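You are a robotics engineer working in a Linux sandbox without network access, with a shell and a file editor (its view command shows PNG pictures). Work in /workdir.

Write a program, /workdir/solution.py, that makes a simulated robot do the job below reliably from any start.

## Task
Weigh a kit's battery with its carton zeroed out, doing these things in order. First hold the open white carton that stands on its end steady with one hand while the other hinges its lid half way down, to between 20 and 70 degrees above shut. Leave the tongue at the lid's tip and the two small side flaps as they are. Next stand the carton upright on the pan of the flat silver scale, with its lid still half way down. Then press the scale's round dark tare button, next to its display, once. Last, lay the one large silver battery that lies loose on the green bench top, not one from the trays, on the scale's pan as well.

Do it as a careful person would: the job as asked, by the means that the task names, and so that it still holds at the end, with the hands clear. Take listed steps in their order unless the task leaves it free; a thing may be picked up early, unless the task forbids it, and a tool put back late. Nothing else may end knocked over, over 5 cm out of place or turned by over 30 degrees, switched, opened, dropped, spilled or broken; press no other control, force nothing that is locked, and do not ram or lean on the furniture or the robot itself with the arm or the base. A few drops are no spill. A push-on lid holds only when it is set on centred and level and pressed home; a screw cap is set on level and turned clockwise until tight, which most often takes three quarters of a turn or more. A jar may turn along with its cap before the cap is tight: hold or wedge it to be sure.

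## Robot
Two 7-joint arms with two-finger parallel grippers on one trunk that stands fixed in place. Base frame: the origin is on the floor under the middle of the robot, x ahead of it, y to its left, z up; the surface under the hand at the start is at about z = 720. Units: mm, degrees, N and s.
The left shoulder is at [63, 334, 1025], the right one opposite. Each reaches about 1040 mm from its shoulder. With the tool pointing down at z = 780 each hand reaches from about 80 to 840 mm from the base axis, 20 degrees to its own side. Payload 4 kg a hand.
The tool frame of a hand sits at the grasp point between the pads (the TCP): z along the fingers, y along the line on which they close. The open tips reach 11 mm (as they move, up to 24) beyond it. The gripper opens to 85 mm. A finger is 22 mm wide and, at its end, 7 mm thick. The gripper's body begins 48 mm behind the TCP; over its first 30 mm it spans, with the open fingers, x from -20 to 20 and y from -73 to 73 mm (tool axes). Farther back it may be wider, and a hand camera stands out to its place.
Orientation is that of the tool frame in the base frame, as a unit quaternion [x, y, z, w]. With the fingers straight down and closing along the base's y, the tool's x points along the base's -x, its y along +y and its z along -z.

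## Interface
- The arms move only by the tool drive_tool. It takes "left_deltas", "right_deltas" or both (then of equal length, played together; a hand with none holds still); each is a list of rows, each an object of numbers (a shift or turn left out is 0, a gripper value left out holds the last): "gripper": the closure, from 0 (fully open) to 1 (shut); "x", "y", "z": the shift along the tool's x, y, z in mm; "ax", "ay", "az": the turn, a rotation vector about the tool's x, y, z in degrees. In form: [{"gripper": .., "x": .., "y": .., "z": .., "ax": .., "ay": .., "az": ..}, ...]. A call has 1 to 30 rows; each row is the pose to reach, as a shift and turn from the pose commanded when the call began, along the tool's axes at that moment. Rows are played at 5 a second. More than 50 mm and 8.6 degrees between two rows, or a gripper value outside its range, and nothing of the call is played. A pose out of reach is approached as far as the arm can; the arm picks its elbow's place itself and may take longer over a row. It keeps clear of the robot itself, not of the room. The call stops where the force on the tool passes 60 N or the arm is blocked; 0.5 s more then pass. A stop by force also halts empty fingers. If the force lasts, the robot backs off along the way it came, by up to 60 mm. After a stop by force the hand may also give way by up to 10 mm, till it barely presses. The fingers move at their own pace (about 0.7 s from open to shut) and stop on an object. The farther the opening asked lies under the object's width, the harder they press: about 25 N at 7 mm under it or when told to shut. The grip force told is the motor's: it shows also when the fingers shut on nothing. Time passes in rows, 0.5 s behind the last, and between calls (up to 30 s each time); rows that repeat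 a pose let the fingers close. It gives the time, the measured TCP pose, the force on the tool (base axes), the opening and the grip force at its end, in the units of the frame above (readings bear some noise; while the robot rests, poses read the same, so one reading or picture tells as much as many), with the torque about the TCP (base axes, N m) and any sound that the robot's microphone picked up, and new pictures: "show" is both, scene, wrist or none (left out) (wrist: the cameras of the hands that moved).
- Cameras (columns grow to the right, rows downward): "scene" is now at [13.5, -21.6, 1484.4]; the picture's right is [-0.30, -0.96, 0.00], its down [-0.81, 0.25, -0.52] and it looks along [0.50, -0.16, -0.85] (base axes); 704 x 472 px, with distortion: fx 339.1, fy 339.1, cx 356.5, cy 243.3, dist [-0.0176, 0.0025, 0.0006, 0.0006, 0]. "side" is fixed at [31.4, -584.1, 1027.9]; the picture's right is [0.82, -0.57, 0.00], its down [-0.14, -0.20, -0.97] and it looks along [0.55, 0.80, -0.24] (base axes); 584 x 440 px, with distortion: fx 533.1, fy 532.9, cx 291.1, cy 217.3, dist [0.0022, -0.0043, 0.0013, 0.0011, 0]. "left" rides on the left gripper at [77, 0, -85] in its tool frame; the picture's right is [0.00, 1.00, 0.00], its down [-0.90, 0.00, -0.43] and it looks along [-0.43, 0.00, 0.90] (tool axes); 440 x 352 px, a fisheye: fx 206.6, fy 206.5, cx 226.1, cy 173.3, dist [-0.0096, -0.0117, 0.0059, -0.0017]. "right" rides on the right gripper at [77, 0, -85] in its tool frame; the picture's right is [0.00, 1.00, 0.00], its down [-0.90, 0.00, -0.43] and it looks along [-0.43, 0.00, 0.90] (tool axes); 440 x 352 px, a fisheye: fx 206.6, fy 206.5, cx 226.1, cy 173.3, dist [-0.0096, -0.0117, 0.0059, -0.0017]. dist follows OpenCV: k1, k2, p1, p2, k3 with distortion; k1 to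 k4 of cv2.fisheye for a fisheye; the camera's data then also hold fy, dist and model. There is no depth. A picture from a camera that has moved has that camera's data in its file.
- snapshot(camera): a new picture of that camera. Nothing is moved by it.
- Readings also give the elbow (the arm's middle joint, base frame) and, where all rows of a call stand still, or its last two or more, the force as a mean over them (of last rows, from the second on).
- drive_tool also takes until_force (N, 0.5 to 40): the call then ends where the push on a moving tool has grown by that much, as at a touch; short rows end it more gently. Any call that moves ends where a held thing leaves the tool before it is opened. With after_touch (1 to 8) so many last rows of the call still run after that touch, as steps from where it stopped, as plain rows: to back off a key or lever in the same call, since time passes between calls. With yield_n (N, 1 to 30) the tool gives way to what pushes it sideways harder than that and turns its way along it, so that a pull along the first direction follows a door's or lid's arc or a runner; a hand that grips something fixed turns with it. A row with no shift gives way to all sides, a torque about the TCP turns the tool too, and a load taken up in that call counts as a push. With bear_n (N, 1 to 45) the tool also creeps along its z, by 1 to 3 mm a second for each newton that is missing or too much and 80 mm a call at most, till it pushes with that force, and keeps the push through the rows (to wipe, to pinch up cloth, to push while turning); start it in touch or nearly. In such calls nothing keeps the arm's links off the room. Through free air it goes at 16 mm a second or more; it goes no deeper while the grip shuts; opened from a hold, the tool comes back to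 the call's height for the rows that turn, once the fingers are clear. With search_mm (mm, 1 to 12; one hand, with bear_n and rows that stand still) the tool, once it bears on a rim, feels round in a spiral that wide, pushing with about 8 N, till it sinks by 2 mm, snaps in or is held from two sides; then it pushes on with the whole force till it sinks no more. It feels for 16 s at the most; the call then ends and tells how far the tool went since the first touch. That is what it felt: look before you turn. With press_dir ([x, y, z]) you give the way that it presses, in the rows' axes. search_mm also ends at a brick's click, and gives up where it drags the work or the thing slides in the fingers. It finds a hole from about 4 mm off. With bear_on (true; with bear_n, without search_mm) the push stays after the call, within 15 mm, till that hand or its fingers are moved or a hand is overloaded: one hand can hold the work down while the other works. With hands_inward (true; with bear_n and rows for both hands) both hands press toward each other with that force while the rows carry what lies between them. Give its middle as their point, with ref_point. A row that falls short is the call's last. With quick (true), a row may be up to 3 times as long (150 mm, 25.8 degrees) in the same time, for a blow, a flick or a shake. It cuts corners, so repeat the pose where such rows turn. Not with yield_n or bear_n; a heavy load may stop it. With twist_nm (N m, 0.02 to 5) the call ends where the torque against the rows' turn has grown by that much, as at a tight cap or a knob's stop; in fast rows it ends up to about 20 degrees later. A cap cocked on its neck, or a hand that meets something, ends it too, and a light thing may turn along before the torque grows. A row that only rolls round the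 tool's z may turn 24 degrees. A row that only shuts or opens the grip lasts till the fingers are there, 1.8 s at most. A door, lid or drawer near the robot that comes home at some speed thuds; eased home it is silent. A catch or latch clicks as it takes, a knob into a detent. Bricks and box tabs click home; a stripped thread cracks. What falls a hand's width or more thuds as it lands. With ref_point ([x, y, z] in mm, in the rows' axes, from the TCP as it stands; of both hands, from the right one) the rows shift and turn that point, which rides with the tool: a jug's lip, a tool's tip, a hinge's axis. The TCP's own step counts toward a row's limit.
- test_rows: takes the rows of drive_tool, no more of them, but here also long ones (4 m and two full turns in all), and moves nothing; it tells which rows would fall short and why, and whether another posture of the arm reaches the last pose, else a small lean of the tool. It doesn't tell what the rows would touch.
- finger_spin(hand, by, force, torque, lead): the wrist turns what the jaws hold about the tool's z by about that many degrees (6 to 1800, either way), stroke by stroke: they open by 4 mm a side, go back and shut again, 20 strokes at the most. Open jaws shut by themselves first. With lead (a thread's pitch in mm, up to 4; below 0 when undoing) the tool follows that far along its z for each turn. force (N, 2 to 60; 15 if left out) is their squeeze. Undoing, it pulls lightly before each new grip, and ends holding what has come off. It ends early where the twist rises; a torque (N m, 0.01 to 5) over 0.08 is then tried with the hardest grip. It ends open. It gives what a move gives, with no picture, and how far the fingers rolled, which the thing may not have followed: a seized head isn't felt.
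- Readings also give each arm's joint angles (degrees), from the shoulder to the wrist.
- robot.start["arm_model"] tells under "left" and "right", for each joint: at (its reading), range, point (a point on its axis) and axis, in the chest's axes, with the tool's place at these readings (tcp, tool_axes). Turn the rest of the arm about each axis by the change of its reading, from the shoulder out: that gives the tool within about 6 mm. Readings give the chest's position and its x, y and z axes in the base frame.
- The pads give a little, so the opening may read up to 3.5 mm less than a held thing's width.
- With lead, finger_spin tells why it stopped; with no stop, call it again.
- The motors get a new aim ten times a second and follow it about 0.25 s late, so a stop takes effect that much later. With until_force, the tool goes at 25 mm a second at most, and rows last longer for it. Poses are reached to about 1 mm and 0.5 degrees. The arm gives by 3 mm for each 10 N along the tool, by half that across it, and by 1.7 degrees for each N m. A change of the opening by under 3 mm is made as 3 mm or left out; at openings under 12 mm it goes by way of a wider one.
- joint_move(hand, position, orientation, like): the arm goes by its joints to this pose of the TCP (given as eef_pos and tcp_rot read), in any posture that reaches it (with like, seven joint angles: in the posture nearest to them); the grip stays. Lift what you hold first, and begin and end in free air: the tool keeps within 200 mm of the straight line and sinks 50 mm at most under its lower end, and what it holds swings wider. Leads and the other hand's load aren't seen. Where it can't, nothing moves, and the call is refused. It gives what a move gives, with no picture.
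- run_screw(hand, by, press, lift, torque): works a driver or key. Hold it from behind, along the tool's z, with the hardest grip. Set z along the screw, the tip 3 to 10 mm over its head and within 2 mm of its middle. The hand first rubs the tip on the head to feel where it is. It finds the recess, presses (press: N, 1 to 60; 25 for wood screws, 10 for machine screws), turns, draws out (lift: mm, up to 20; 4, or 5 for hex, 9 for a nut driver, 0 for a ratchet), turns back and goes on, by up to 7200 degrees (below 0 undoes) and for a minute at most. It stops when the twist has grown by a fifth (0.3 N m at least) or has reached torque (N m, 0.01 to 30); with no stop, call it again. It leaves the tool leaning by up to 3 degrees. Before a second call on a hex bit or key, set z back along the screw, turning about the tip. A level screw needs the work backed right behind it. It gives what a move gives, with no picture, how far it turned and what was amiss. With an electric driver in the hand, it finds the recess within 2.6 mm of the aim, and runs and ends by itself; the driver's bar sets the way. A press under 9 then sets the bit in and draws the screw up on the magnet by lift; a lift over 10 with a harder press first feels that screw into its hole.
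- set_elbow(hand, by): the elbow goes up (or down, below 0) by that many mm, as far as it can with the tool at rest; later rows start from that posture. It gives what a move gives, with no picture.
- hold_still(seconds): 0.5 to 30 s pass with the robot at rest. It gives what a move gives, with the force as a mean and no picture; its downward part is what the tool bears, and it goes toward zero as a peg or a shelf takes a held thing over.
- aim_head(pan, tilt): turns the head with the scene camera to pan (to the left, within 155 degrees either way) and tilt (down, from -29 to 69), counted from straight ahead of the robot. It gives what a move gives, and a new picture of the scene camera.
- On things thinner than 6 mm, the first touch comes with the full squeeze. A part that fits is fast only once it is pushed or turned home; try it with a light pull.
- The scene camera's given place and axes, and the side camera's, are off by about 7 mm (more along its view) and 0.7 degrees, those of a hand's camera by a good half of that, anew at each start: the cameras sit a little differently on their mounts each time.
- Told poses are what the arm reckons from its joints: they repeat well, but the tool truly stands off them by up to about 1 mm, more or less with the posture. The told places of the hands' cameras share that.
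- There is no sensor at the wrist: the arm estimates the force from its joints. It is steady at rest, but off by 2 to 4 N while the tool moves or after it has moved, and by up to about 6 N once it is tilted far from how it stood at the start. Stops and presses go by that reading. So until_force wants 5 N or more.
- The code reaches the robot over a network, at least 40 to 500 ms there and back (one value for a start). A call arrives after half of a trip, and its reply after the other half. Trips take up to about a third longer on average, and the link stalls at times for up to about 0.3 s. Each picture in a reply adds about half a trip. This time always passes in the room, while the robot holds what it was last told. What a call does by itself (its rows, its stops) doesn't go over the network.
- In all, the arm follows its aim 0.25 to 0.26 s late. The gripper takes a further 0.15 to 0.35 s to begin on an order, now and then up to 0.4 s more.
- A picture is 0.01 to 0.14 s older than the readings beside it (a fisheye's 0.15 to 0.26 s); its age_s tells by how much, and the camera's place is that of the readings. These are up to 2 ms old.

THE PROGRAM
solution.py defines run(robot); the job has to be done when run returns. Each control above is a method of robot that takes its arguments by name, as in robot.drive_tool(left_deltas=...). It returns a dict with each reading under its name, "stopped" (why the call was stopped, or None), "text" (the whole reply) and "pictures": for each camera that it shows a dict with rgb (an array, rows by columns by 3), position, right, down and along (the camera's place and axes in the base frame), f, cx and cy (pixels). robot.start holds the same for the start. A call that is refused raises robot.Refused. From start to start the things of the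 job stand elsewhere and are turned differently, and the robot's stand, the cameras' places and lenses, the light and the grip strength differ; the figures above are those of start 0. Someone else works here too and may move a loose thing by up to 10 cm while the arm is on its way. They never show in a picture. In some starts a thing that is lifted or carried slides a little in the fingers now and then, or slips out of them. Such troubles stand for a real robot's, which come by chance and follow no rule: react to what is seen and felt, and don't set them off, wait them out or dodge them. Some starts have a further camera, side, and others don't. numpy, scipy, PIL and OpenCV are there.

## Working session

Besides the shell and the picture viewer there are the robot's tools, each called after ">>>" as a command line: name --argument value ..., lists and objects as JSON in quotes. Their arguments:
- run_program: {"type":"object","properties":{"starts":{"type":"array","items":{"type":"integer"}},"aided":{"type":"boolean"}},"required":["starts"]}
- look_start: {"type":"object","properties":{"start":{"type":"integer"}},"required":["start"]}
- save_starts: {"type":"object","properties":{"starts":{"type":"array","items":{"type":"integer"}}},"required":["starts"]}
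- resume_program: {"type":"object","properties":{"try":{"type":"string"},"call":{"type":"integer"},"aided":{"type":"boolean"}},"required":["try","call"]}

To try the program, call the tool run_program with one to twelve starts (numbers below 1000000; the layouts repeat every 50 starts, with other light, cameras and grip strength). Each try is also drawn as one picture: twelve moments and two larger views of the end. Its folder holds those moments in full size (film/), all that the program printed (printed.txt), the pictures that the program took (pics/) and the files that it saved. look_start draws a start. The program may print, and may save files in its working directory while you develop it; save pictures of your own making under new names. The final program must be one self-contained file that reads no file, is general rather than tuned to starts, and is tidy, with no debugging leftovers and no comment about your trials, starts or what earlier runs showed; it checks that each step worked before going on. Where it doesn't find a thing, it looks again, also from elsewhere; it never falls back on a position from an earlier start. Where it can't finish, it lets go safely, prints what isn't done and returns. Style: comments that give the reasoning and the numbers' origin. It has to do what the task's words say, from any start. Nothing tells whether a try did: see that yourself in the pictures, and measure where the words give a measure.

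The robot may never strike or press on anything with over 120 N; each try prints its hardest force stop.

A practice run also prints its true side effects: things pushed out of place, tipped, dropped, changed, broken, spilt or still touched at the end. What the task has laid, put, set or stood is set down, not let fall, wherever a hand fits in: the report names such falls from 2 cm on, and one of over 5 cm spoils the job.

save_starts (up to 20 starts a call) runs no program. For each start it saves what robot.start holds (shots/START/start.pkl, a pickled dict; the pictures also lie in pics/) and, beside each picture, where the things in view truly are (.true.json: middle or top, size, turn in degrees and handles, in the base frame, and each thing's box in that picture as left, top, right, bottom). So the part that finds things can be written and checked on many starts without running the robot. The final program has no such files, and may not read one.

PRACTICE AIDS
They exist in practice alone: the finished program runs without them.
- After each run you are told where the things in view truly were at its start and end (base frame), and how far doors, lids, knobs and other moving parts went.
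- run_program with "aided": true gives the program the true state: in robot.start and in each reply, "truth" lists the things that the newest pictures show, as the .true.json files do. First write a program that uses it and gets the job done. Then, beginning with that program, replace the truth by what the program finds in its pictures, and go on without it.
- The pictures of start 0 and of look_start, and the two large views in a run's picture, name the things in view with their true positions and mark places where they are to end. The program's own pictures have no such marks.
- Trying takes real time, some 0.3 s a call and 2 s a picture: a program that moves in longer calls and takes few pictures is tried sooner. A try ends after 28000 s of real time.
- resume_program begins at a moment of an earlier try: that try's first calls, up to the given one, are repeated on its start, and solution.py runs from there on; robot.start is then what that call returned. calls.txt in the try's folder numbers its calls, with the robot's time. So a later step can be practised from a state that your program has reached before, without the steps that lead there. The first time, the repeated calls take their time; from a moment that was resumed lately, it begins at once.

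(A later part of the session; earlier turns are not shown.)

```bash
cd /workdir && ls -la . src dev runs && cat src/a_head.py src/b_arm.py
```

```text
.:
total 72
drwxr-xr-x  8 agent agent  4096 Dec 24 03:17 .
drwxr-xr-x 22 root  root   4096 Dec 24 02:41 ..
drwxr-xr-x  2 agent agent  4096 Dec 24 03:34 dev
drwxr-xr-x  2 agent agent  4096 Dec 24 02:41 pics
drwxr-xr-x 12 agent agent  4096 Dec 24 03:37 runs
drwxr-xr-x 32 agent agent  4096 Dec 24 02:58 shots
-rw-r--r--  1 agent agent 40600 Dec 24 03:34 solution.py
drwxr-xr-x  2 agent agent  4096 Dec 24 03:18 src
drwxr-xr-x  3 agent agent  4096 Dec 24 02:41 start0

dev:
total 2068
drwxr-xr-x 2 agent agent    4096 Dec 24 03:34 .
drwxr-xr-x 8 agent agent    4096 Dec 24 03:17 ..
-rw-r--r-- 1 agent agent    2429 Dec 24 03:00 base.py
-rw-r--r-- 1 agent agent    1263 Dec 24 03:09 cam.py
-rw-r--r-- 1 agent agent    1263 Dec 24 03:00 e1.py
-rw-r--r-- 1 agent agent    1684 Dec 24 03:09 e2.py
-rw-r--r-- 1 agent agent    7224 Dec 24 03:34 f_job_aided.py
-rw-r--r-- 1 agent agent    1065 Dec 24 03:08 k1.py
-rw-r--r-- 1 agent agent    1560 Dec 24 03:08 kin.py
-rw-r--r-- 1 agent agent     628 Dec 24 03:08 kin0.py
-rw-r--r-- 1 agent agent     775 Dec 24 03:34 load.py
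-rw-r--r-- 1 agent agent   35249 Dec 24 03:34 m.png
-rw-r--r-- 1 agent agent 1991075 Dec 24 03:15 m2.png
-rw-r--r-- 1 agent agent     829 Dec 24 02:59 mont.py
-rw-r--r-- 1 agent agent    1552 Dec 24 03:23 plan_test.py
-rw-r--r-- 1 agent agent     532 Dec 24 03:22 plan_test2.py
-rw-r--r-- 1 agent agent     354 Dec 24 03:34 show.py
-rw-r--r-- 1 agent agent    1518 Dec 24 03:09 start_const.py
-rw-r--r-- 1 agent agent     965 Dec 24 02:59 summ.py
-rw-r--r-- 1 agent agent     644 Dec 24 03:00 summ2.py
-rw-r--r-- 1 agent agent     417 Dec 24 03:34 t.py
-rw-r--r-- 1 agent agent     565 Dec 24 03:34 util.py

runs:
total 48
drwxr-xr-x 12 agent agent 4096 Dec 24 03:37 .
drwxr-xr-x  8 agent agent 4096 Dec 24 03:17 ..
drwxr-xr-x  4 agent agent 4096 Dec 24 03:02 003_start0
drwxr-xr-x  4 agent agent 4096 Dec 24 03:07 004_start0
drwxr-xr-x  4 agent agent 4096 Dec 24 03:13 005_start0
drwxr-xr-x  4 agent agent 4096 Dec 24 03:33 006_start1
drwxr-xr-x  4 agent agent 4096 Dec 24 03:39 007_start13
drwxr-xr-x  4 agent agent 4096 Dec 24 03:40 007_start2
drwxr-xr-x  4 agent agent 4096 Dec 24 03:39 007_start3
drwxr-xr-x  4 agent agent 4096 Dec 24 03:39 007_start4
drwxr-xr-x  4 agent agent 4096 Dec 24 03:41 007_start6
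drwxr-xr-x  4 agent agent 4096 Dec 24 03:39 007_start7

src:
total 52
drwxr-xr-x 2 agent agent  4096 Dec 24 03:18 .
drwxr-xr-x 8 agent agent  4096 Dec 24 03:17 ..
-rw-r--r-- 1 agent agent  4413 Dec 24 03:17 a_head.py
-rw-r--r-- 1 agent agent 11927 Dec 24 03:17 b_arm.py
-rw-r--r-- 1 agent agent  4471 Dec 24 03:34 c_view.py
-rw-r--r-- 1 agent agent 12565 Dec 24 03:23 e_plan.py
"""Weigh a kit's battery with its carton zeroed out.

One hand grips the carton's body from its narrow side, the shut fingers of the other
push the lid half way down, and the first hand stands the carton on the pan. Then one
hand presses the tare button and lays the battery beside the carton. Things are found
by fitting their outlines to the pictures, and are looked at again just before they are
touched. Units are mm, degrees and N, in the base frame unless said otherwise.
"""
import math
from typing import NamedTuple

import cv2
import numpy as np
from scipy import ndimage
from scipy.spatial.transform import Rotation, Slerp

HANDS = ("left", "right")
UP = np.array([0.0, 0.0, 1.0])
BENCH_Z = 720.0          # from the robot's description; descents onto it are force-guarded

# Sizes of the things, as measured on them.
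CARTON_W, CARTON_D, CARTON_H = 62.0, 22.0, 98.0
LID_LENGTH = 33.0        # hinge to tip: 20 of lid and 13 of tongue, which lie in one plane
LID_OPEN = 118.0         # the open lid leans back by this much from shut
FLAP_LENGTH, FLAP_LEAN = 13.0, 10.0
SCALE_L, SCALE_W, SCALE_H, SCALE_CORNER = 220.0, 170.0, 18.0, 18.0
# Places on the scale from its middle: x points away from the display, y to the left.
PAN_MIDDLE, PAN_HALF = np.array([18.0, 0.0]), np.array([70.0, 73.0])
BUTTON_AT, BUTTON_RADIUS, BUTTON_RISE = np.array([-86.0, -55.0]), 10.0, 3.0
DISPLAY_AT, DISPLAY_HALF = np.array([-86.0, 6.0]), np.array([13.0, 32.0])
CELL_L, CELL_W, CELL_H = 62.0, 29.0, 9.0     # the battery's body
CELL_LEAD = 32.0         # its wire and plug stand out this far from the taped end
PAN_Z = BENCH_Z + SCALE_H

TIP = 24.0               # nearly shut fingertips reach this far beyond the TCP
FULL_OPENING = 85.0


class Trouble(Exception):
    """A step did not work; the message says what was seen or felt."""


# --------------------------------------------------------------------------- geometry

class Pose(NamedTuple):
    """A tool pose: its place, and a matrix whose columns are its x, y and z."""
    p: np.ndarray
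    R: np.ndarray

    def shifted(self, by):
        return Pose(self.p + by, self.R)

    def backed(self, mm):
        return Pose(self.p - mm * self.R[:, 2], self.R)

    def at_height(self, z):
        return Pose(np.array([self.p[0], self.p[1], z]), self.R)


class Spot(NamedTuple):
    """Where a thing stands: the middle of its underside, and the heading of its own x."""
    x: float
    y: float
    z: float
    yaw: float

    @property
    def p(self):
        return np.array(self[:3])

    @property
    def R(self):
        return Rotation.from_euler("z", self.yaw, degrees=True).as_matrix()

    def world(self, points):
        return np.asarray(points, float) @ self.R.T + self.p

    def local(self, points):
        return (np.asarray(points, float) - self.p) @ self.R


def unit(v):
    v = np.asarray(v, float)
    return v / (np.linalg.norm(v, axis=-1, keepdims=True) + 1e-12)


def cos(angle):
    return np.cos(np.radians(angle))


def sin(angle):
    return np.sin(np.radians(angle))


def heading(angle):
    return np.array([cos(angle), sin(angle), 0.0])


def wrap(angle):
    return (angle + 180.0) % 360.0 - 180.0


def tool_axes(z, x):
    """Axes with the fingers along z and the camera's side as near to x as can be."""
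    z = unit(z)
    x = unit(x - z * np.dot(x, z))
    return np.column_stack([x, np.cross(z, x), z])


def aimed(azimuth, pitch):
    """Fingers pointing along azimuth and down by pitch, closing level, camera on top."""
    ahead = heading(azimuth)
    return tool_axes(ahead * cos(pitch) - UP * sin(pitch), ahead * sin(pitch) + UP * cos(pitch))


def downward(camera_side):
    """Fingers straight down, with the camera on the side that this heading points to."""
    return aimed(camera_side, 90.0)


def turn_between(a, b):
    return math.degrees(Rotation.from_matrix(a.R.T @ b.R).magnitude())


def in_steps(poses, step, turn):
    """The straight way through the poses, cut into steps of at most so many mm and degrees."""
    out = [poses[0]]
    for a, b in zip(poses, poses[1:]):
        count = max(1, math.ceil(max(np.linalg.norm(b.p - a.p) / step, turn_between(a, b) / turn)))
        shares = np.arange(1, count + 1) / count
        turns = Slerp([0, 1], Rotation.from_matrix([a.R, b.R]))(shares).as_matrix()
        out += [Pose(a.p + (b.p - a.p) * s, R) for s, R in zip(shares, turns)]
    return out


# --------------------------------------------------------------------------- the arms

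def hand_balls(opening):
    """Balls (x, y, z, radius in the tool frame) that cover the gripper, camera and wrist."""
    half = opening / 2
    balls = [(0, 0, -70, 26), (-5, 0, -105, 43), (0, 0, -140, 44), (85, 0, -100, 26)]
    balls += [(0, 0, z, 47) for z in (-185, -230, -270, -310)]
    for side in (1, -1):
        balls += [(0, side * (half + 5), 11, 12), (0, side * (half + 7), -10, 14),
                  (0, side * (half + 16), -35, 18), (0, side * (46 + half / 6), -62, 20),
                  (55, side * 28, -158, 22)]
    return np.array(balls, float)


def placed(balls, pose):
    return np.column_stack([balls[:, :3] @ pose.R.T + pose.p, balls[:, 3]])


def rod(a, b, radius, count):
    """Balls along the line from a to b; a and b may be stacks of points."""
    shares = np.linspace(0, 1, count)[:, None]
    centres = np.asarray(a)[..., None, :] * (1 - shares) + np.asarray(b)[..., None, :] * shares
    return np.concatenate([centres, np.full(centres.shape[:-1] + (1,), radius)], axis=-1)


def gap(a, b):
    """The least distance between two sets of balls; a may be a stack of sets."""
    apart = np.linalg.norm(a[..., :, None, :3] - b[:, :3], axis=-1)
    return (apart - a[..., :, None, 3] - b[:, 3]).min(axis=(-1, -2))


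# The post that carries the head, as the hand cameras show it.
MAST = rod([-35.0, 0.0, BENCH_Z], [-35.0, 0.0, 1500.0], 40.0, 16)


class Arm:
    """An arm as a ball shoulder, a hinge elbow and a ball wrist.

    The real joints are offset by some 6 mm, which changes the angles by 2 to 3 degrees:
    good enough to choose postures that stay well inside the joints' ranges.
    """

    def __init__(self, start, hand):
        model = start["arm_model"][hand]
        turn, shift, points, axes = np.eye(3), np.zeros(3), [], []
        for angle, point, axis in zip(model["at"], model["point"], model["axis"]):
            # Turn every joint back to zero, where the arm stands straight up.
            points.append(turn @ point + shift)
            axes.append(turn @ unit(axis))
            back = Rotation.from_rotvec(-angle * unit(axis), degrees=True).as_matrix()
            shift = turn @ (point - back @ point) + shift
            turn = turn @ back
        self.signs = np.round(np.sum(axes, axis=1))
        self.ranges = np.array(model["range"], float)
        self.shoulder = points[1] + start["chest position"]
        self.upper = points[3][2] - points[1][2]
        self.fore = points[5][2] - points[3][2]
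        self.hand = (turn @ model["tcp"] + shift)[2] - points[5][2]
        self.tool_at_zero = np.round(turn @ np.array(model["tool_axes"]).T)

    def postures(self, pose):
        """All sets of joint angles for a pose, with the elbow swung round in 4 degree steps."""
        wrist = pose.p - pose.R[:, 2] * self.hand
        span = np.linalg.norm(wrist - self.shoulder)
        if not self.upper - self.fore + 20 < span < self.upper + self.fore - 10:
            return np.zeros((0, 7))
        line = (wrist - self.shoulder) / span
        along = (span ** 2 + self.upper ** 2 - self.fore ** 2) / (2 * span)
        high = unit(UP - line * line[2] + 1e-6)
        swing = np.arange(0, 360, 4)[:, None]
        out = cos(swing) * high + sin(swing) * np.cross(line, high)
        elbow = self.shoulder + along * line + math.sqrt(self.upper ** 2 - along ** 2) * out
        upper, fore = unit(elbow - self.shoulder), unit(wrist - elbow)
        hinge = unit(np.cross(upper, fore))
        at_shoulder = np.stack([np.cross(hinge, upper), hinge, upper], axis=2)
        at_wrist = np.stack([np.cross(hinge, fore), hinge, fore], axis=1) @ pose.R @ self.tool_at_zero.T
        bend = np.arccos(np.sum(upper * fore, axis=1))[:, None]

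        def ball_joint(m, s):
            return np.column_stack([np.arctan2(s * m[:, 1, 2], s * m[:, 0, 2]),
                                    s * np.arccos(np.clip(m[:, 2, 2], -1, 1)),
                                    np.arctan2(s * m[:, 2, 1], -s * m[:, 2, 0])])

        return self.signs * np.degrees(np.vstack([
            np.hstack([ball_joint(at_shoulder, i), bend, ball_joint(at_wrist, j)])
            for i in (1, -1) for j in (1, -1)]))

    def chain(self, angles):
        """Elbow, wrist and TCP for each row of joint angles."""
        angles = np.atleast_2d(angles) * self.signs
        upper = Rotation.from_euler("ZYZ", angles[:, :3], degrees=True)
        fore = upper * Rotation.from_euler("YZ", angles[:, 3:5], degrees=True)
        hand = fore * Rotation.from_euler("YZ", angles[:, 5:], degrees=True)
        elbow = self.shoulder + upper.apply(UP * self.upper)
        wrist = elbow + fore.apply(UP * self.fore)
        return elbow, wrist, wrist + hand.apply(UP * self.hand)

    def link_balls(self, angles):
        elbow, wrist, _ = self.chain(angles)
        shoulder = np.broadcast_to(self.shoulder, elbow.shape)
        return np.concatenate([rod(shoulder, elbow, 52.0, 7), rod(elbow, wrist, 50.0, 6)], axis=1)

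    def balls(self, angles, pose, opening):
        foot = np.array([*self.shoulder[:2], BENCH_Z])
        return np.vstack([rod(foot, self.shoulder, 52.0, 6), self.link_balls(angles)[0],
                          placed(hand_balls(opening), pose)])

    def margin(self, angles):
        return np.minimum(angles - self.ranges[:, 0], self.ranges[:, 1] - angles).min(axis=-1)

    def follow(self, angles, poses):
        """Joint angles (pose, posture, joint) along a way, moving as little as the robot does."""
        trail = []
        for pose in poses:
            options = self.postures(pose)
            if len(options) == 0:
                return None
            change = wrap(options[None] - angles[:, None])
            nearest = (change ** 2).sum(axis=2).argmin(axis=1)
            angles = angles + change[np.arange(len(angles)), nearest]
            trail.append(angles)
        return np.array(trail)


def shortfall(have, want, none):
    """A cost that is 0 while there is as much as wanted and grows to 100 where it is used up."""
    return 100.0 * np.maximum(0.0, (want - have) / (want - none)) ** 2


class Route(NamedTuple):
    """A planned way: its cost (100 and more is not fit to run) and its joint angles."""
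    cost: float
    poses: list
    trail: np.ndarray


NO_ROUTE = Route(math.inf, [], np.zeros((0, 7)))
ARM_FLOOR = BENCH_Z + 125.0      # the tallest things on the bench end below this


def plan_route(arm, poses, now, others, opening, keep_posture=False):
    """The best posture in which to run through the poses, clear of the balls in others."""
    steps = in_steps(poses, 45.0, 12.0)
    if keep_posture:
        starts = np.array([now], float)
    else:
        starts = arm.postures(steps[0])[::2]
        starts = starts[arm.margin(starts) > 10]
        if len(starts):
            starts = starts[arm.chain(starts)[0][:, 2] > ARM_FLOOR + 70]
    trail = arm.follow(starts, steps) if len(starts) else None
    if trail is None:
        return NO_ROUTE
    others = np.vstack([others, MAST])
    links = arm.link_balls(trail.reshape(-1, 7))
    lowest = (links[..., 2] - links[..., 3]).min(axis=1)
    cost = (shortfall(arm.margin(trail), 35.0, 6.0)
            + shortfall(lowest, ARM_FLOOR + 25, ARM_FLOOR - 15).reshape(trail.shape[:2])
            + shortfall(links[:, 6, 2], ARM_FLOOR + 220, ARM_FLOOR).reshape(trail.shape[:2])
            + shortfall(gap(links, others), 90.0, 15.0).reshape(trail.shape[:2])).max(axis=0)
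    # A joint that must race between two steps marks a singular posture.
    if len(trail) > 1:
        cost += shortfall(-np.abs(np.diff(trail, axis=0)).max(axis=(0, 2)), -22.0, -50.0)
    if not keep_posture:
        # The arm gets there by its joints: prefer a short swing that keeps the elbow high.
        swing = now + np.linspace(0, 1, 7)[:, None, None] * (starts - now)
        dip = np.min([p[:, 2] for p in arm.chain(swing.reshape(-1, 7))], axis=0)
        cost += 0.5 * shortfall(dip.reshape(7, -1).min(axis=0), ARM_FLOOR + 90, ARM_FLOOR)
        cost += 0.03 * np.linalg.norm(starts - now, axis=1)
    hands = np.array([placed(hand_balls(opening), pose) for pose in steps])
    best = int(np.argmin(cost))
    return Route(float(cost[best] + shortfall(gap(hands, others).min(), 25.0, -5.0)), poses, trail[:, best])


class Body:
    """The robot's controls, with its newest readings."""

    def __init__(self, robot):
        self.robot = robot
        self.state = robot.start
        self.arms = {hand: Arm(robot.start, hand) for hand in HANDS}

    def call(self, control, **arguments):
        try:
            reply = getattr(self.robot, control)(**arguments)
        except self.robot.Refused as refusal:
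            raise Trouble(f"{control} was refused: {refusal}") from None
        if "left_eef_pos" in reply:
            self.state = reply
        return reply

    def pose(self, hand):
        return Pose(np.array(self.state[hand + "_eef_pos"], float),
                    Rotation.from_quat(self.state[hand + "_tcp_rot"]).as_matrix())

    def angles(self, hand):
        return np.array(self.state[hand + "_joint angles"], float)

    def opening(self, hand):
        return float(self.state[hand + "_opening"])

    def balls(self, hand):
        return self.arms[hand].balls(self.angles(hand), self.pose(hand), self.opening(hand))

    def plan(self, hand, poses, opening, keep_posture=False):
        return plan_route(self.arms[hand], poses, self.angles(hand), self.balls(other(hand)),
                          opening, keep_posture)

    def rows(self, hand, steps):
        here = self.pose(hand)
        rows = []
        for pose in steps:
            shift = here.R.T @ (pose.p - here.p)
            turn = Rotation.from_matrix(here.R.T @ pose.R).as_rotvec(degrees=True)
            rows.append(dict(zip(("x", "y", "z", "ax", "ay", "az"), map(float, (*shift, *turn)))))
        return rows

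    def drive(self, hand, poses, step=35.0, turn=6.0, **guards):
        """Move straight through the poses; gives why the robot stopped early, or None."""
        steps = in_steps([self.pose(hand), *poses], step, turn)[1:]
        steps.append(steps[-1])              # a repeated row lets the arm settle
        for first in range(0, len(steps), 28):
            rows = {hand + "_deltas": self.rows(hand, steps[first:first + 28])}
            # A row out of reach would be approached off the line, so ask beforehand.
            answer = self.call("test_rows", **rows)["text"]
            if "every row is in reach" not in answer:
                raise Trouble(f"the {hand} hand cannot go that way: {answer}")
            stopped = self.call("drive_tool", **rows, **guards)["stopped"]
            if stopped:
                return stopped
        return None

    def move(self, hand, poses, step=35.0, turn=6.0):
        """Like drive, for ways on which nothing should be met."""
        stopped = self.drive(hand, poses, step, turn)
        if stopped:
            raise Trouble(f"the {hand} hand was stopped: {stopped}")

    def enter(self, hand, route):
        """Swing to the first pose of a route, in the posture planned for it."""
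        first = route.poses[0]
        stopped = self.call("joint_move", hand=hand, position=first.p.tolist(),
                            orientation=Rotation.from_matrix(first.R).as_quat().tolist(),
                            like=route.trail[0].tolist())["stopped"]
        if stopped:
            raise Trouble(f"the {hand} arm was stopped: {stopped}")

    def grip(self, hand, opening):
        row = {"gripper": float(np.clip(1 - opening / FULL_OPENING, 0, 1))}
        self.call("drive_tool", **{hand + "_deltas": [row, row]})
        return self.opening(hand)

    def look(self, camera):
        return View(self.call("snapshot", camera=camera)["pictures"][camera])


def other(hand):
    return HANDS[1 - HANDS.index(hand)]
```

```bash
cd /workdir && cat src/c_view.py src/e_plan.py
```

```text
# --------------------------------------------------------------------------- pictures

class View:
    """A picture with its camera, and for each pixel how unlike the green bench it is."""

    def __init__(self, picture):
        self.rgb = np.asarray(picture["rgb"], np.float32)
        self.place = np.array(picture["position"], float)
        self.axes = np.array([picture["right"], picture["down"], picture["along"]], float)
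        self.focal = np.array([picture["f"], picture.get("fy", picture["f"])])
        self.centre = np.array([picture["cx"], picture["cy"]])
        self.dist = np.array(picture.get("dist", np.zeros(5)), float)
        self.fisheye = picture.get("model") == "fisheye"
        smooth = cv2.GaussianBlur(self.rgb, (0, 0), 0.7)
        self.grey = np.log(smooth.mean(axis=2) + 8)
        # Green over red is the bench's mark: shadows leave it alone, and dividing by the
        # bench's own value takes out most of a colour cast.
        greenness = np.log((smooth[..., 1] + 6) / (smooth[..., 0] + 6))
        bench = greenness > 0.3
        typical = np.median(greenness[bench]) if bench.any() else 0.6
        self.thing = np.clip((0.85 - greenness / typical) / 0.5, 0, 1).astype(np.float32)

    def project(self, points):
        x, y, z = np.moveaxis((np.asarray(points, float) - self.place) @ self.axes.T, -1, 0)
        k = self.dist
        if self.fisheye:
            r = np.hypot(x, y) + 1e-9
            angle = np.arctan2(r, z)
            a2 = np.minimum(angle ** 2, 2.0)     # the polynomial holds only inside the picture
            gain = angle * (1 + a2 * (k[0] + a2 * (k[1] + a2 * (k[2] + a2 * k[3])))) / r
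            return np.stack([x * gain, y * gain], axis=-1) * self.focal + self.centre
        x, y = x / np.maximum(z, 1.0), y / np.maximum(z, 1.0)
        r2 = np.minimum(x * x + y * y, 4.0)
        gain = 1 + r2 * (k[0] + r2 * (k[1] + r2 * k[4]))
        return np.stack([x * gain + 2 * k[2] * x * y + k[3] * (r2 + 2 * x * x),
                         y * gain + 2 * k[3] * x * y + k[2] * (r2 + 2 * y * y)],
                        axis=-1) * self.focal + self.centre

    @staticmethod
    def sample(image, pixels, outside=0.0):
        """The image's values between pixels, for an array of (column, row) of any shape."""
        flat = pixels.reshape(-1, 2)
        values = ndimage.map_coordinates(image, [flat[:, 1], flat[:, 0]], order=1, cval=outside)
        return values.reshape(pixels.shape[:-1])


class Clutter:
    """Where something may stand on the bench, as a grid of 10 mm cells.

    A cell is free if any picture shows bench behind it; what is left is an outer bound
    of the things, so nearness to it is a cost and not a ban.
    """
    CELL = 10.0
    LOW = np.array([100.0, -520.0, BENCH_Z + 5])
    SHAPE = (82, 112, 12)

    def __init__(self, views):
        self.centres = self.LOW + self.CELL * np.moveaxis(np.indices(self.SHAPE), 0, -1)
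        self.taken = np.ones(self.SHAPE, bool)
        self.carve(views)

    def carve(self, views):
        for view in views:
            # Widen the things by 3 pixels, about the error of the cameras' places.
            solid = cv2.morphologyEx((view.thing > 0.5).astype(np.uint8), cv2.MORPH_OPEN, np.ones((2, 2)))
            solid = cv2.dilate(solid, np.ones((7, 7))).astype(np.float32)
            self.taken[self.taken] = view.sample(solid, view.project(self.centres[self.taken]), 1.0) > 0.5

    def without(self, *boxes):
        """The distance field with boxes (spot, half length, half width) emptied."""
        taken = self.taken.copy()
        for spot, half_x, half_y in boxes:
            x, y, _ = np.moveaxis(spot.local(self.centres), -1, 0)
            taken &= ~((np.abs(x) < half_x) & (np.abs(y) < half_y))
        taken = np.logical_and.accumulate(taken, axis=2)     # nothing floats in the air
        taken = ndimage.binary_opening(taken, np.ones((2, 2, 1)))    # slivers are no things
        return ndimage.distance_transform_edt(~taken) * self.CELL - self.CELL / 2

    @classmethod
    def room(cls, field, balls):
        """How far each ball stays from what the field holds."""
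        index = (balls[..., :3] - cls.LOW) / cls.CELL
        inside = np.clip(index, 0, np.array(cls.SHAPE) - 1)
        near = ndimage.map_coordinates(field, inside.reshape(-1, 3).T, order=1).reshape(balls.shape[:-1])
        return np.hypot(np.maximum(near, 0), cls.CELL * np.linalg.norm(index - inside, axis=-1)) - balls[..., 3]


# --------------------------------------------------------------------------- planning

# Each hand waits, and looks at the bench, from its own side: high enough to clear all
# things, out of the head camera's view of the work, and leaning in so that its camera
# takes in the middle of the bench.
REST = {"left": Pose(np.array([400.0, 330.0, 1000.0]), tool_axes([0, -0.4, -1], -heading(0))),
        "right": Pose(np.array([400.0, -230.0, 1000.0]), tool_axes([0, 0.4, -1], -heading(0)))}
# Swings by the joints may sink by 50 mm and the hand hangs 75 mm lower when it rolls:
# from this height on they pass over the carton's lid.
SWING_Z = BENCH_Z + 255.0

SQUEEZE = 5.0            # asked for under a thing's width: half of the 25 N that 7 mm give
CELL_OPENING = 52.0
HOLD_HEIGHT = 50.0       # half way up: the fingers stay under the lid and over the scale
LID_GOAL = 43.0          # the middle of 20 to 70, less a little, as the crease creeps back up


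def carton_balls(carton):
    """Balls that cover the standing carton with its lid half way down."""
    centres = [(x, 0, z) for x in (-20, 0, 20) for z in (14, 38, 62, 86, 108)]
    return np.column_stack([carton.world(centres), np.full(len(centres), 18.0)])


def clutter_cost(field, balls, poses):
    steps = in_steps(poses, 20.0, 10.0)
    room = Clutter.room(field, np.array([placed(balls, pose) for pose in steps])).min()
    return min(60.0, 0.4 * float(shortfall(room, 25.0, -5.0)))


class Hold(NamedTuple):
    """A way to hold the carton: the fingers' heading from its own x, and their pitch.

    From a narrow side (0 or 180) the fingers close on the broad faces; from the front
    (90) on the narrow ones. Either way the top stays free and in the hand camera's view.
    """
    hand: str
    side: float
    pitch: float

    @property
    def width(self):
        return CARTON_W if self.side == 90 else CARTON_D

    @property
    def opening(self):
        return min(FULL_OPENING, self.width + 40.0)

    def poses(self, carton):
        """Above, before and at the carton."""
        azimuth = carton.yaw + self.side
        # The pads reach about 19 mm to each side of the TCP and are to lie on the card.
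        short = 2.0 if self.side == 90 else 13.0
        hold = Pose(carton.p - heading(azimuth) * short + UP * HOLD_HEIGHT, aimed(azimuth, self.pitch))
        above = Pose(hold.p - heading(azimuth) * 52.0, aimed(azimuth, 60.0)).at_height(SWING_Z)
        return [above, hold.backed(75.0), hold]


# The shut fingertips in the tool frame: the corners of their end, and those of the knee
# at which they have grown to full thickness.
FINGERTIPS = np.array([(x, side * y, z) for x in (-11, 11) for side in (-1, 1)
                       for y, z in ((7.0, TIP), (12.5, TIP - 6.5))])


def push_pose(carton, far, lid, lean, slant):
    """The shut fingers against the back of the lid when it stands at that angle.

    far points away from the holding hand. The fingers lean back as the open lid does,
    so that they pass under the tongue, and right themselves as it goes down; slant tips
    them away from the holding hand.
    """
    along, back = carton.R[:, 0], carton.R[:, 1]
    hinge = carton.world([0, CARTON_D / 2, CARTON_H])

    def ray(angle):
        return -back * cos(angle) + UP * sin(angle)

    finger = np.clip(lid + 8.0, 90.0, lean)
    R = tool_axes(-ray(finger) * cos(slant) - far * sin(slant), far)
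    corners = FINGERTIPS @ R.T
    depth = corners @ ray(lid + 90)
    touch = np.average(corners, axis=0, weights=np.exp(-(depth - depth.min()) / 6))
    # The foremost corner lies in the lid's plane, 14 mm up its 20 and at most 8 mm off
    # its middle: clear of the rim, the tongue and the flaps.
    return Pose(hinge - ray(lid + 90) * depth.min() + ray(lid) * (14.0 - touch @ ray(lid))
                + along * (8.0 * far - touch).dot(along), R)


def push_poses(carton, far, lid_now, lid_goal, lean, slant):
    """The way in from above, the arc of the push, and the way out again."""
    def behind(lid):
        return push_pose(carton, far, lid, lean, slant).shifted(
            12.0 * (carton.R[:, 1] * sin(lid) + UP * cos(lid)))

    start = behind(lid_now)
    way_in = [start.backed(60.0).at_height(SWING_Z), start.backed(60.0), start]
    count = max(2, math.ceil((lid_now - lid_goal) / 8))
    arc = [push_pose(carton, far, lid, lean, slant) for lid in np.linspace(lid_now, lid_goal, count)]
    clear = behind(lid_goal).shifted(carton.R[:, 1] * 15.0)
    return way_in, arc, [behind(lid_goal), clear, clear.shifted(far * 40.0).at_height(SWING_Z)]


def plan_push(body, hand, carton, far, others, lid_now=LID_OPEN):
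    """The best (route, lean, slant) for the hand that pushes the lid."""
    best = (NO_ROUTE, 126.0, 0.0)
    # Less lean is easier on the arm, but lets the fingers brush the tongue.
    for lean, slant, dislike in ((126.0, 0.0, 0), (126.0, 12.0, 3), (108.0, 0.0, 30), (108.0, 12.0, 33)):
        if best[0].cost < dislike:
            break
        way_in, arc, way_out = push_poses(carton, far, lid_now, LID_GOAL, lean, slant)
        route = plan_route(body.arms[hand], way_in + arc[::3] + way_out, body.angles(hand), others, 0.0)
        if route.cost + dislike < best[0].cost:
            best = (route._replace(cost=route.cost + dislike), lean, slant)
    return best


def plan_holds(body, carton, field):
    """Holds that leave the other hand a way to the lid: [(cost, hold, route)], best first."""
    plans = []
    for hold in (Hold(h, s, p) for h in HANDS for s in (0, 180, 90) for p in (24.0, 34.0)):
        poses = hold.poses(carton)
        route = body.plan(hold.hand, poses, hold.opening)
        if route.cost > 120:
            continue
        holder = body.arms[hold.hand].balls(route.trail[-1], poses[-1], hold.width)
        push = plan_push(body, other(hold.hand), carton, heading(carton.yaw + hold.side), holder)[0]
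        cost = route.cost + push.cost + clutter_cost(field, hand_balls(hold.opening), poses)
        # From the front the open fingers have half the room, so that hold comes second.
        plans.append((cost + 12 * (hold.side == 90), hold, route))
    return sorted((plan for plan in plans if plan[0] < 250), key=lambda plan: plan[0])


def carrying(pose, thing, goal):
    """The tool's pose that brings a held thing to the goal."""
    return Pose(goal.world(thing.local(pose.p)), goal.R @ thing.R.T @ pose.R)


def in_tool(balls, pose):
    return np.column_stack([(balls[:, :3] - pose.p) @ pose.R, balls[:, 3]])


CARRY_Z = PAN_Z + 9.0    # over the button's top, and low enough that a slip does no harm


def plan_stand(body, hold, carton, scale, field):
    """Where on the pan the held carton goes: (goal, way there, way back of the open hand)."""
    here = body.pose(hold.hand)
    load = np.vstack([hand_balls(hold.width), in_tool(carton_balls(carton), here)])
    # Straight there, or by way of a point before the scale, to keep off its neighbours.
    vias = [None] + [scale.world([-SCALE_L / 2 - 55, y, 0]) for y in (0, 60)]
    best = (math.inf,)
    for turn in sorted(range(-135, 136, 15), key=abs):
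        if best[0] < 0.06 * abs(turn):
            break
        # Toward the corner farthest from the button, 15 mm inside the pan's edge: that
        # leaves room for the hand at the button and for the battery.
        across = carton.yaw + turn - scale.yaw
        half = np.abs([[cos(across), sin(across)], [sin(across), cos(across)]]) @ (CARTON_W / 2, CARTON_D / 2)
        x, y, _ = scale.world([*(PAN_MIDDLE + PAN_HALF - half - 15.0), 0])
        goal = Spot(x, y, PAN_Z, carton.yaw + turn)
        down = carrying(here, carton, goal)
        away = [down.backed(70.0), down.backed(70.0).at_height(SWING_Z)]
        for via in vias:
            stops = [carton] + ([] if via is None else [Spot(*via, carton.yaw + turn / 2)]) + [goal]
            way = [carrying(here, carton, stop._replace(z=CARRY_Z)) for stop in stops]
            cost = 0.06 * abs(turn) + (via is not None) + clutter_cost(field, load, way)
            if cost < best[0]:
                cost += body.plan(hold.hand, way + [down] + away, hold.width, keep_posture=True).cost
            if cost < best[0]:
                best = (cost, goal, way, away)
    if best[0] > 200:
        raise Trouble("the holding hand has no way to the pan")
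    return best[1:]


def cell_grasp(cell, flip):
    """Fingers down across the battery's body, their tips 1.5 mm over what it lies on."""
    return Pose(cell.p + UP * (TIP + 1.0), downward(cell.yaw + flip))


def cell_balls(cell):
    centres = [(x, 0, 15) for x in (-18, 0, 18, CELL_L / 2 + CELL_LEAD - 12)]
    return np.column_stack([cell.world(centres), np.full(len(centres), 16.0)])


def cell_goals(scale, carton, flip):
    """For each heading, the place on the pan with most room: [(cost, spot)]."""
    outline = [(-CELL_L / 2, -CELL_W / 2, 0), (-CELL_L / 2, CELL_W / 2, 0), (CELL_L / 2, -CELL_W / 2, 0),
               (CELL_L / 2, CELL_W / 2, 0), (CELL_L / 2 + CELL_LEAD, 0, 0)]
    offsets = np.array([(x, y, 0) for x in range(-56, 57, 7) for y in range(-56, 57, 7)], float)
    shifts = np.column_stack([offsets @ scale.R.T, np.zeros(len(offsets))])
    x, y, _ = scale.world([*PAN_MIDDLE, 0])
    goals = []
    for yaw in scale.yaw + np.arange(0, 360, 15):
        middle = Spot(x, y, PAN_Z, yaw)
        corners = scale.local(middle.world(outline))[:, :2] - PAN_MIDDLE + offsets[:, None, :2]
        inside = (PAN_HALF - np.abs(corners)).min(axis=(1, 2))
        balls = np.vstack([placed(hand_balls(CELL_OPENING), cell_grasp(middle, flip)), cell_balls(middle)])
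        room = gap(balls + shifts[:, None], carton_balls(carton))
        cost = shortfall(inside, 20.0, 0.0) + shortfall(room, 28.0, 3.0)
        best = np.argmin(cost)
        goals.append((cost[best], Spot(*(middle.p + shifts[best, :3]), yaw)))
    return sorted(goals, key=lambda goal: goal[0])


def detour(field, start, end):
    """The point by way of which a low load gets from start to end with most room."""
    vias = np.array([(x, y, start[2]) for x in range(200, 720, 20) for y in range(-300, 400, 20)], float)
    # One ball stands for the battery with its lead, whichever way it is turned.
    way = np.concatenate([rod(np.broadcast_to(start, vias.shape), vias, 60.0, 12),
                          rod(vias, np.broadcast_to(end, vias.shape), 60.0, 12)], axis=1)
    lengths = np.column_stack([np.linalg.norm(vias - start, axis=1), np.linalg.norm(vias - end, axis=1)])
    tight = np.maximum(0, 20.0 - Clutter.room(field, way)) ** 2
    cost = lengths.sum(axis=1) + (tight * np.repeat(lengths, 12, axis=1) / 12).sum(axis=1) / 100
    return vias[np.argmin(cost)]


def cell_way(cell, goal, flip, via):
    """The tool's poses from the lift at the battery's place to just over the goal."""
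    first, second = np.linalg.norm(via - cell.p), np.linalg.norm(via - goal.p)
    # Most of the turn is made on the first leg, away from the carton.
    turn = wrap(goal.yaw - cell.yaw) * min(1.0, 1.5 * first / (first + second))
    stops = [cell, Spot(*via, cell.yaw + turn), goal]
    return [cell_grasp(stop._replace(z=CARRY_Z), flip) for stop in stops]


def plan_cell(body, cell, scale, carton, field):
    """The best (hand, flip, goal, via, route) to bring the battery to the pan."""
    best = (math.inf,)
    for flip in (0.0, 180.0):
        grasp = cell_grasp(cell, flip)
        for place_cost, goal in cell_goals(scale, carton, flip)[:8]:
            via = detour(field, cell.p + UP * 35, goal.p + UP * 35)
            way = cell_way(cell, goal, flip, via)
            passing = np.array([np.vstack([placed(hand_balls(CELL_W), pose), placed(in_tool(cell_balls(cell), grasp), pose)])
                                for pose in in_steps(way, 20.0, 10.0)])
            cost = (place_cost + 0.04 * abs(wrap(goal.yaw - cell.yaw))
                    + shortfall(gap(passing, carton_balls(carton)).min(), 20.0, 0.0)
                    + clutter_cost(field, hand_balls(CELL_OPENING), [grasp, way[0]])
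                    + clutter_cost(field, hand_balls(CELL_W), way))
            for hand in HANDS:
                if cost < best[0]:
                    poses = [grasp.at_height(SWING_Z), grasp, *way, way[-1].at_height(SWING_Z)]
                    route = body.plan(hand, poses, CELL_OPENING)
                    if cost + route.cost < best[0]:
                        best = (cost + route.cost, hand, flip, goal, via, route)
    if best[0] > 250:
        raise Trouble("no hand has a way to bring the battery to the pan")
    return best[1:]
```

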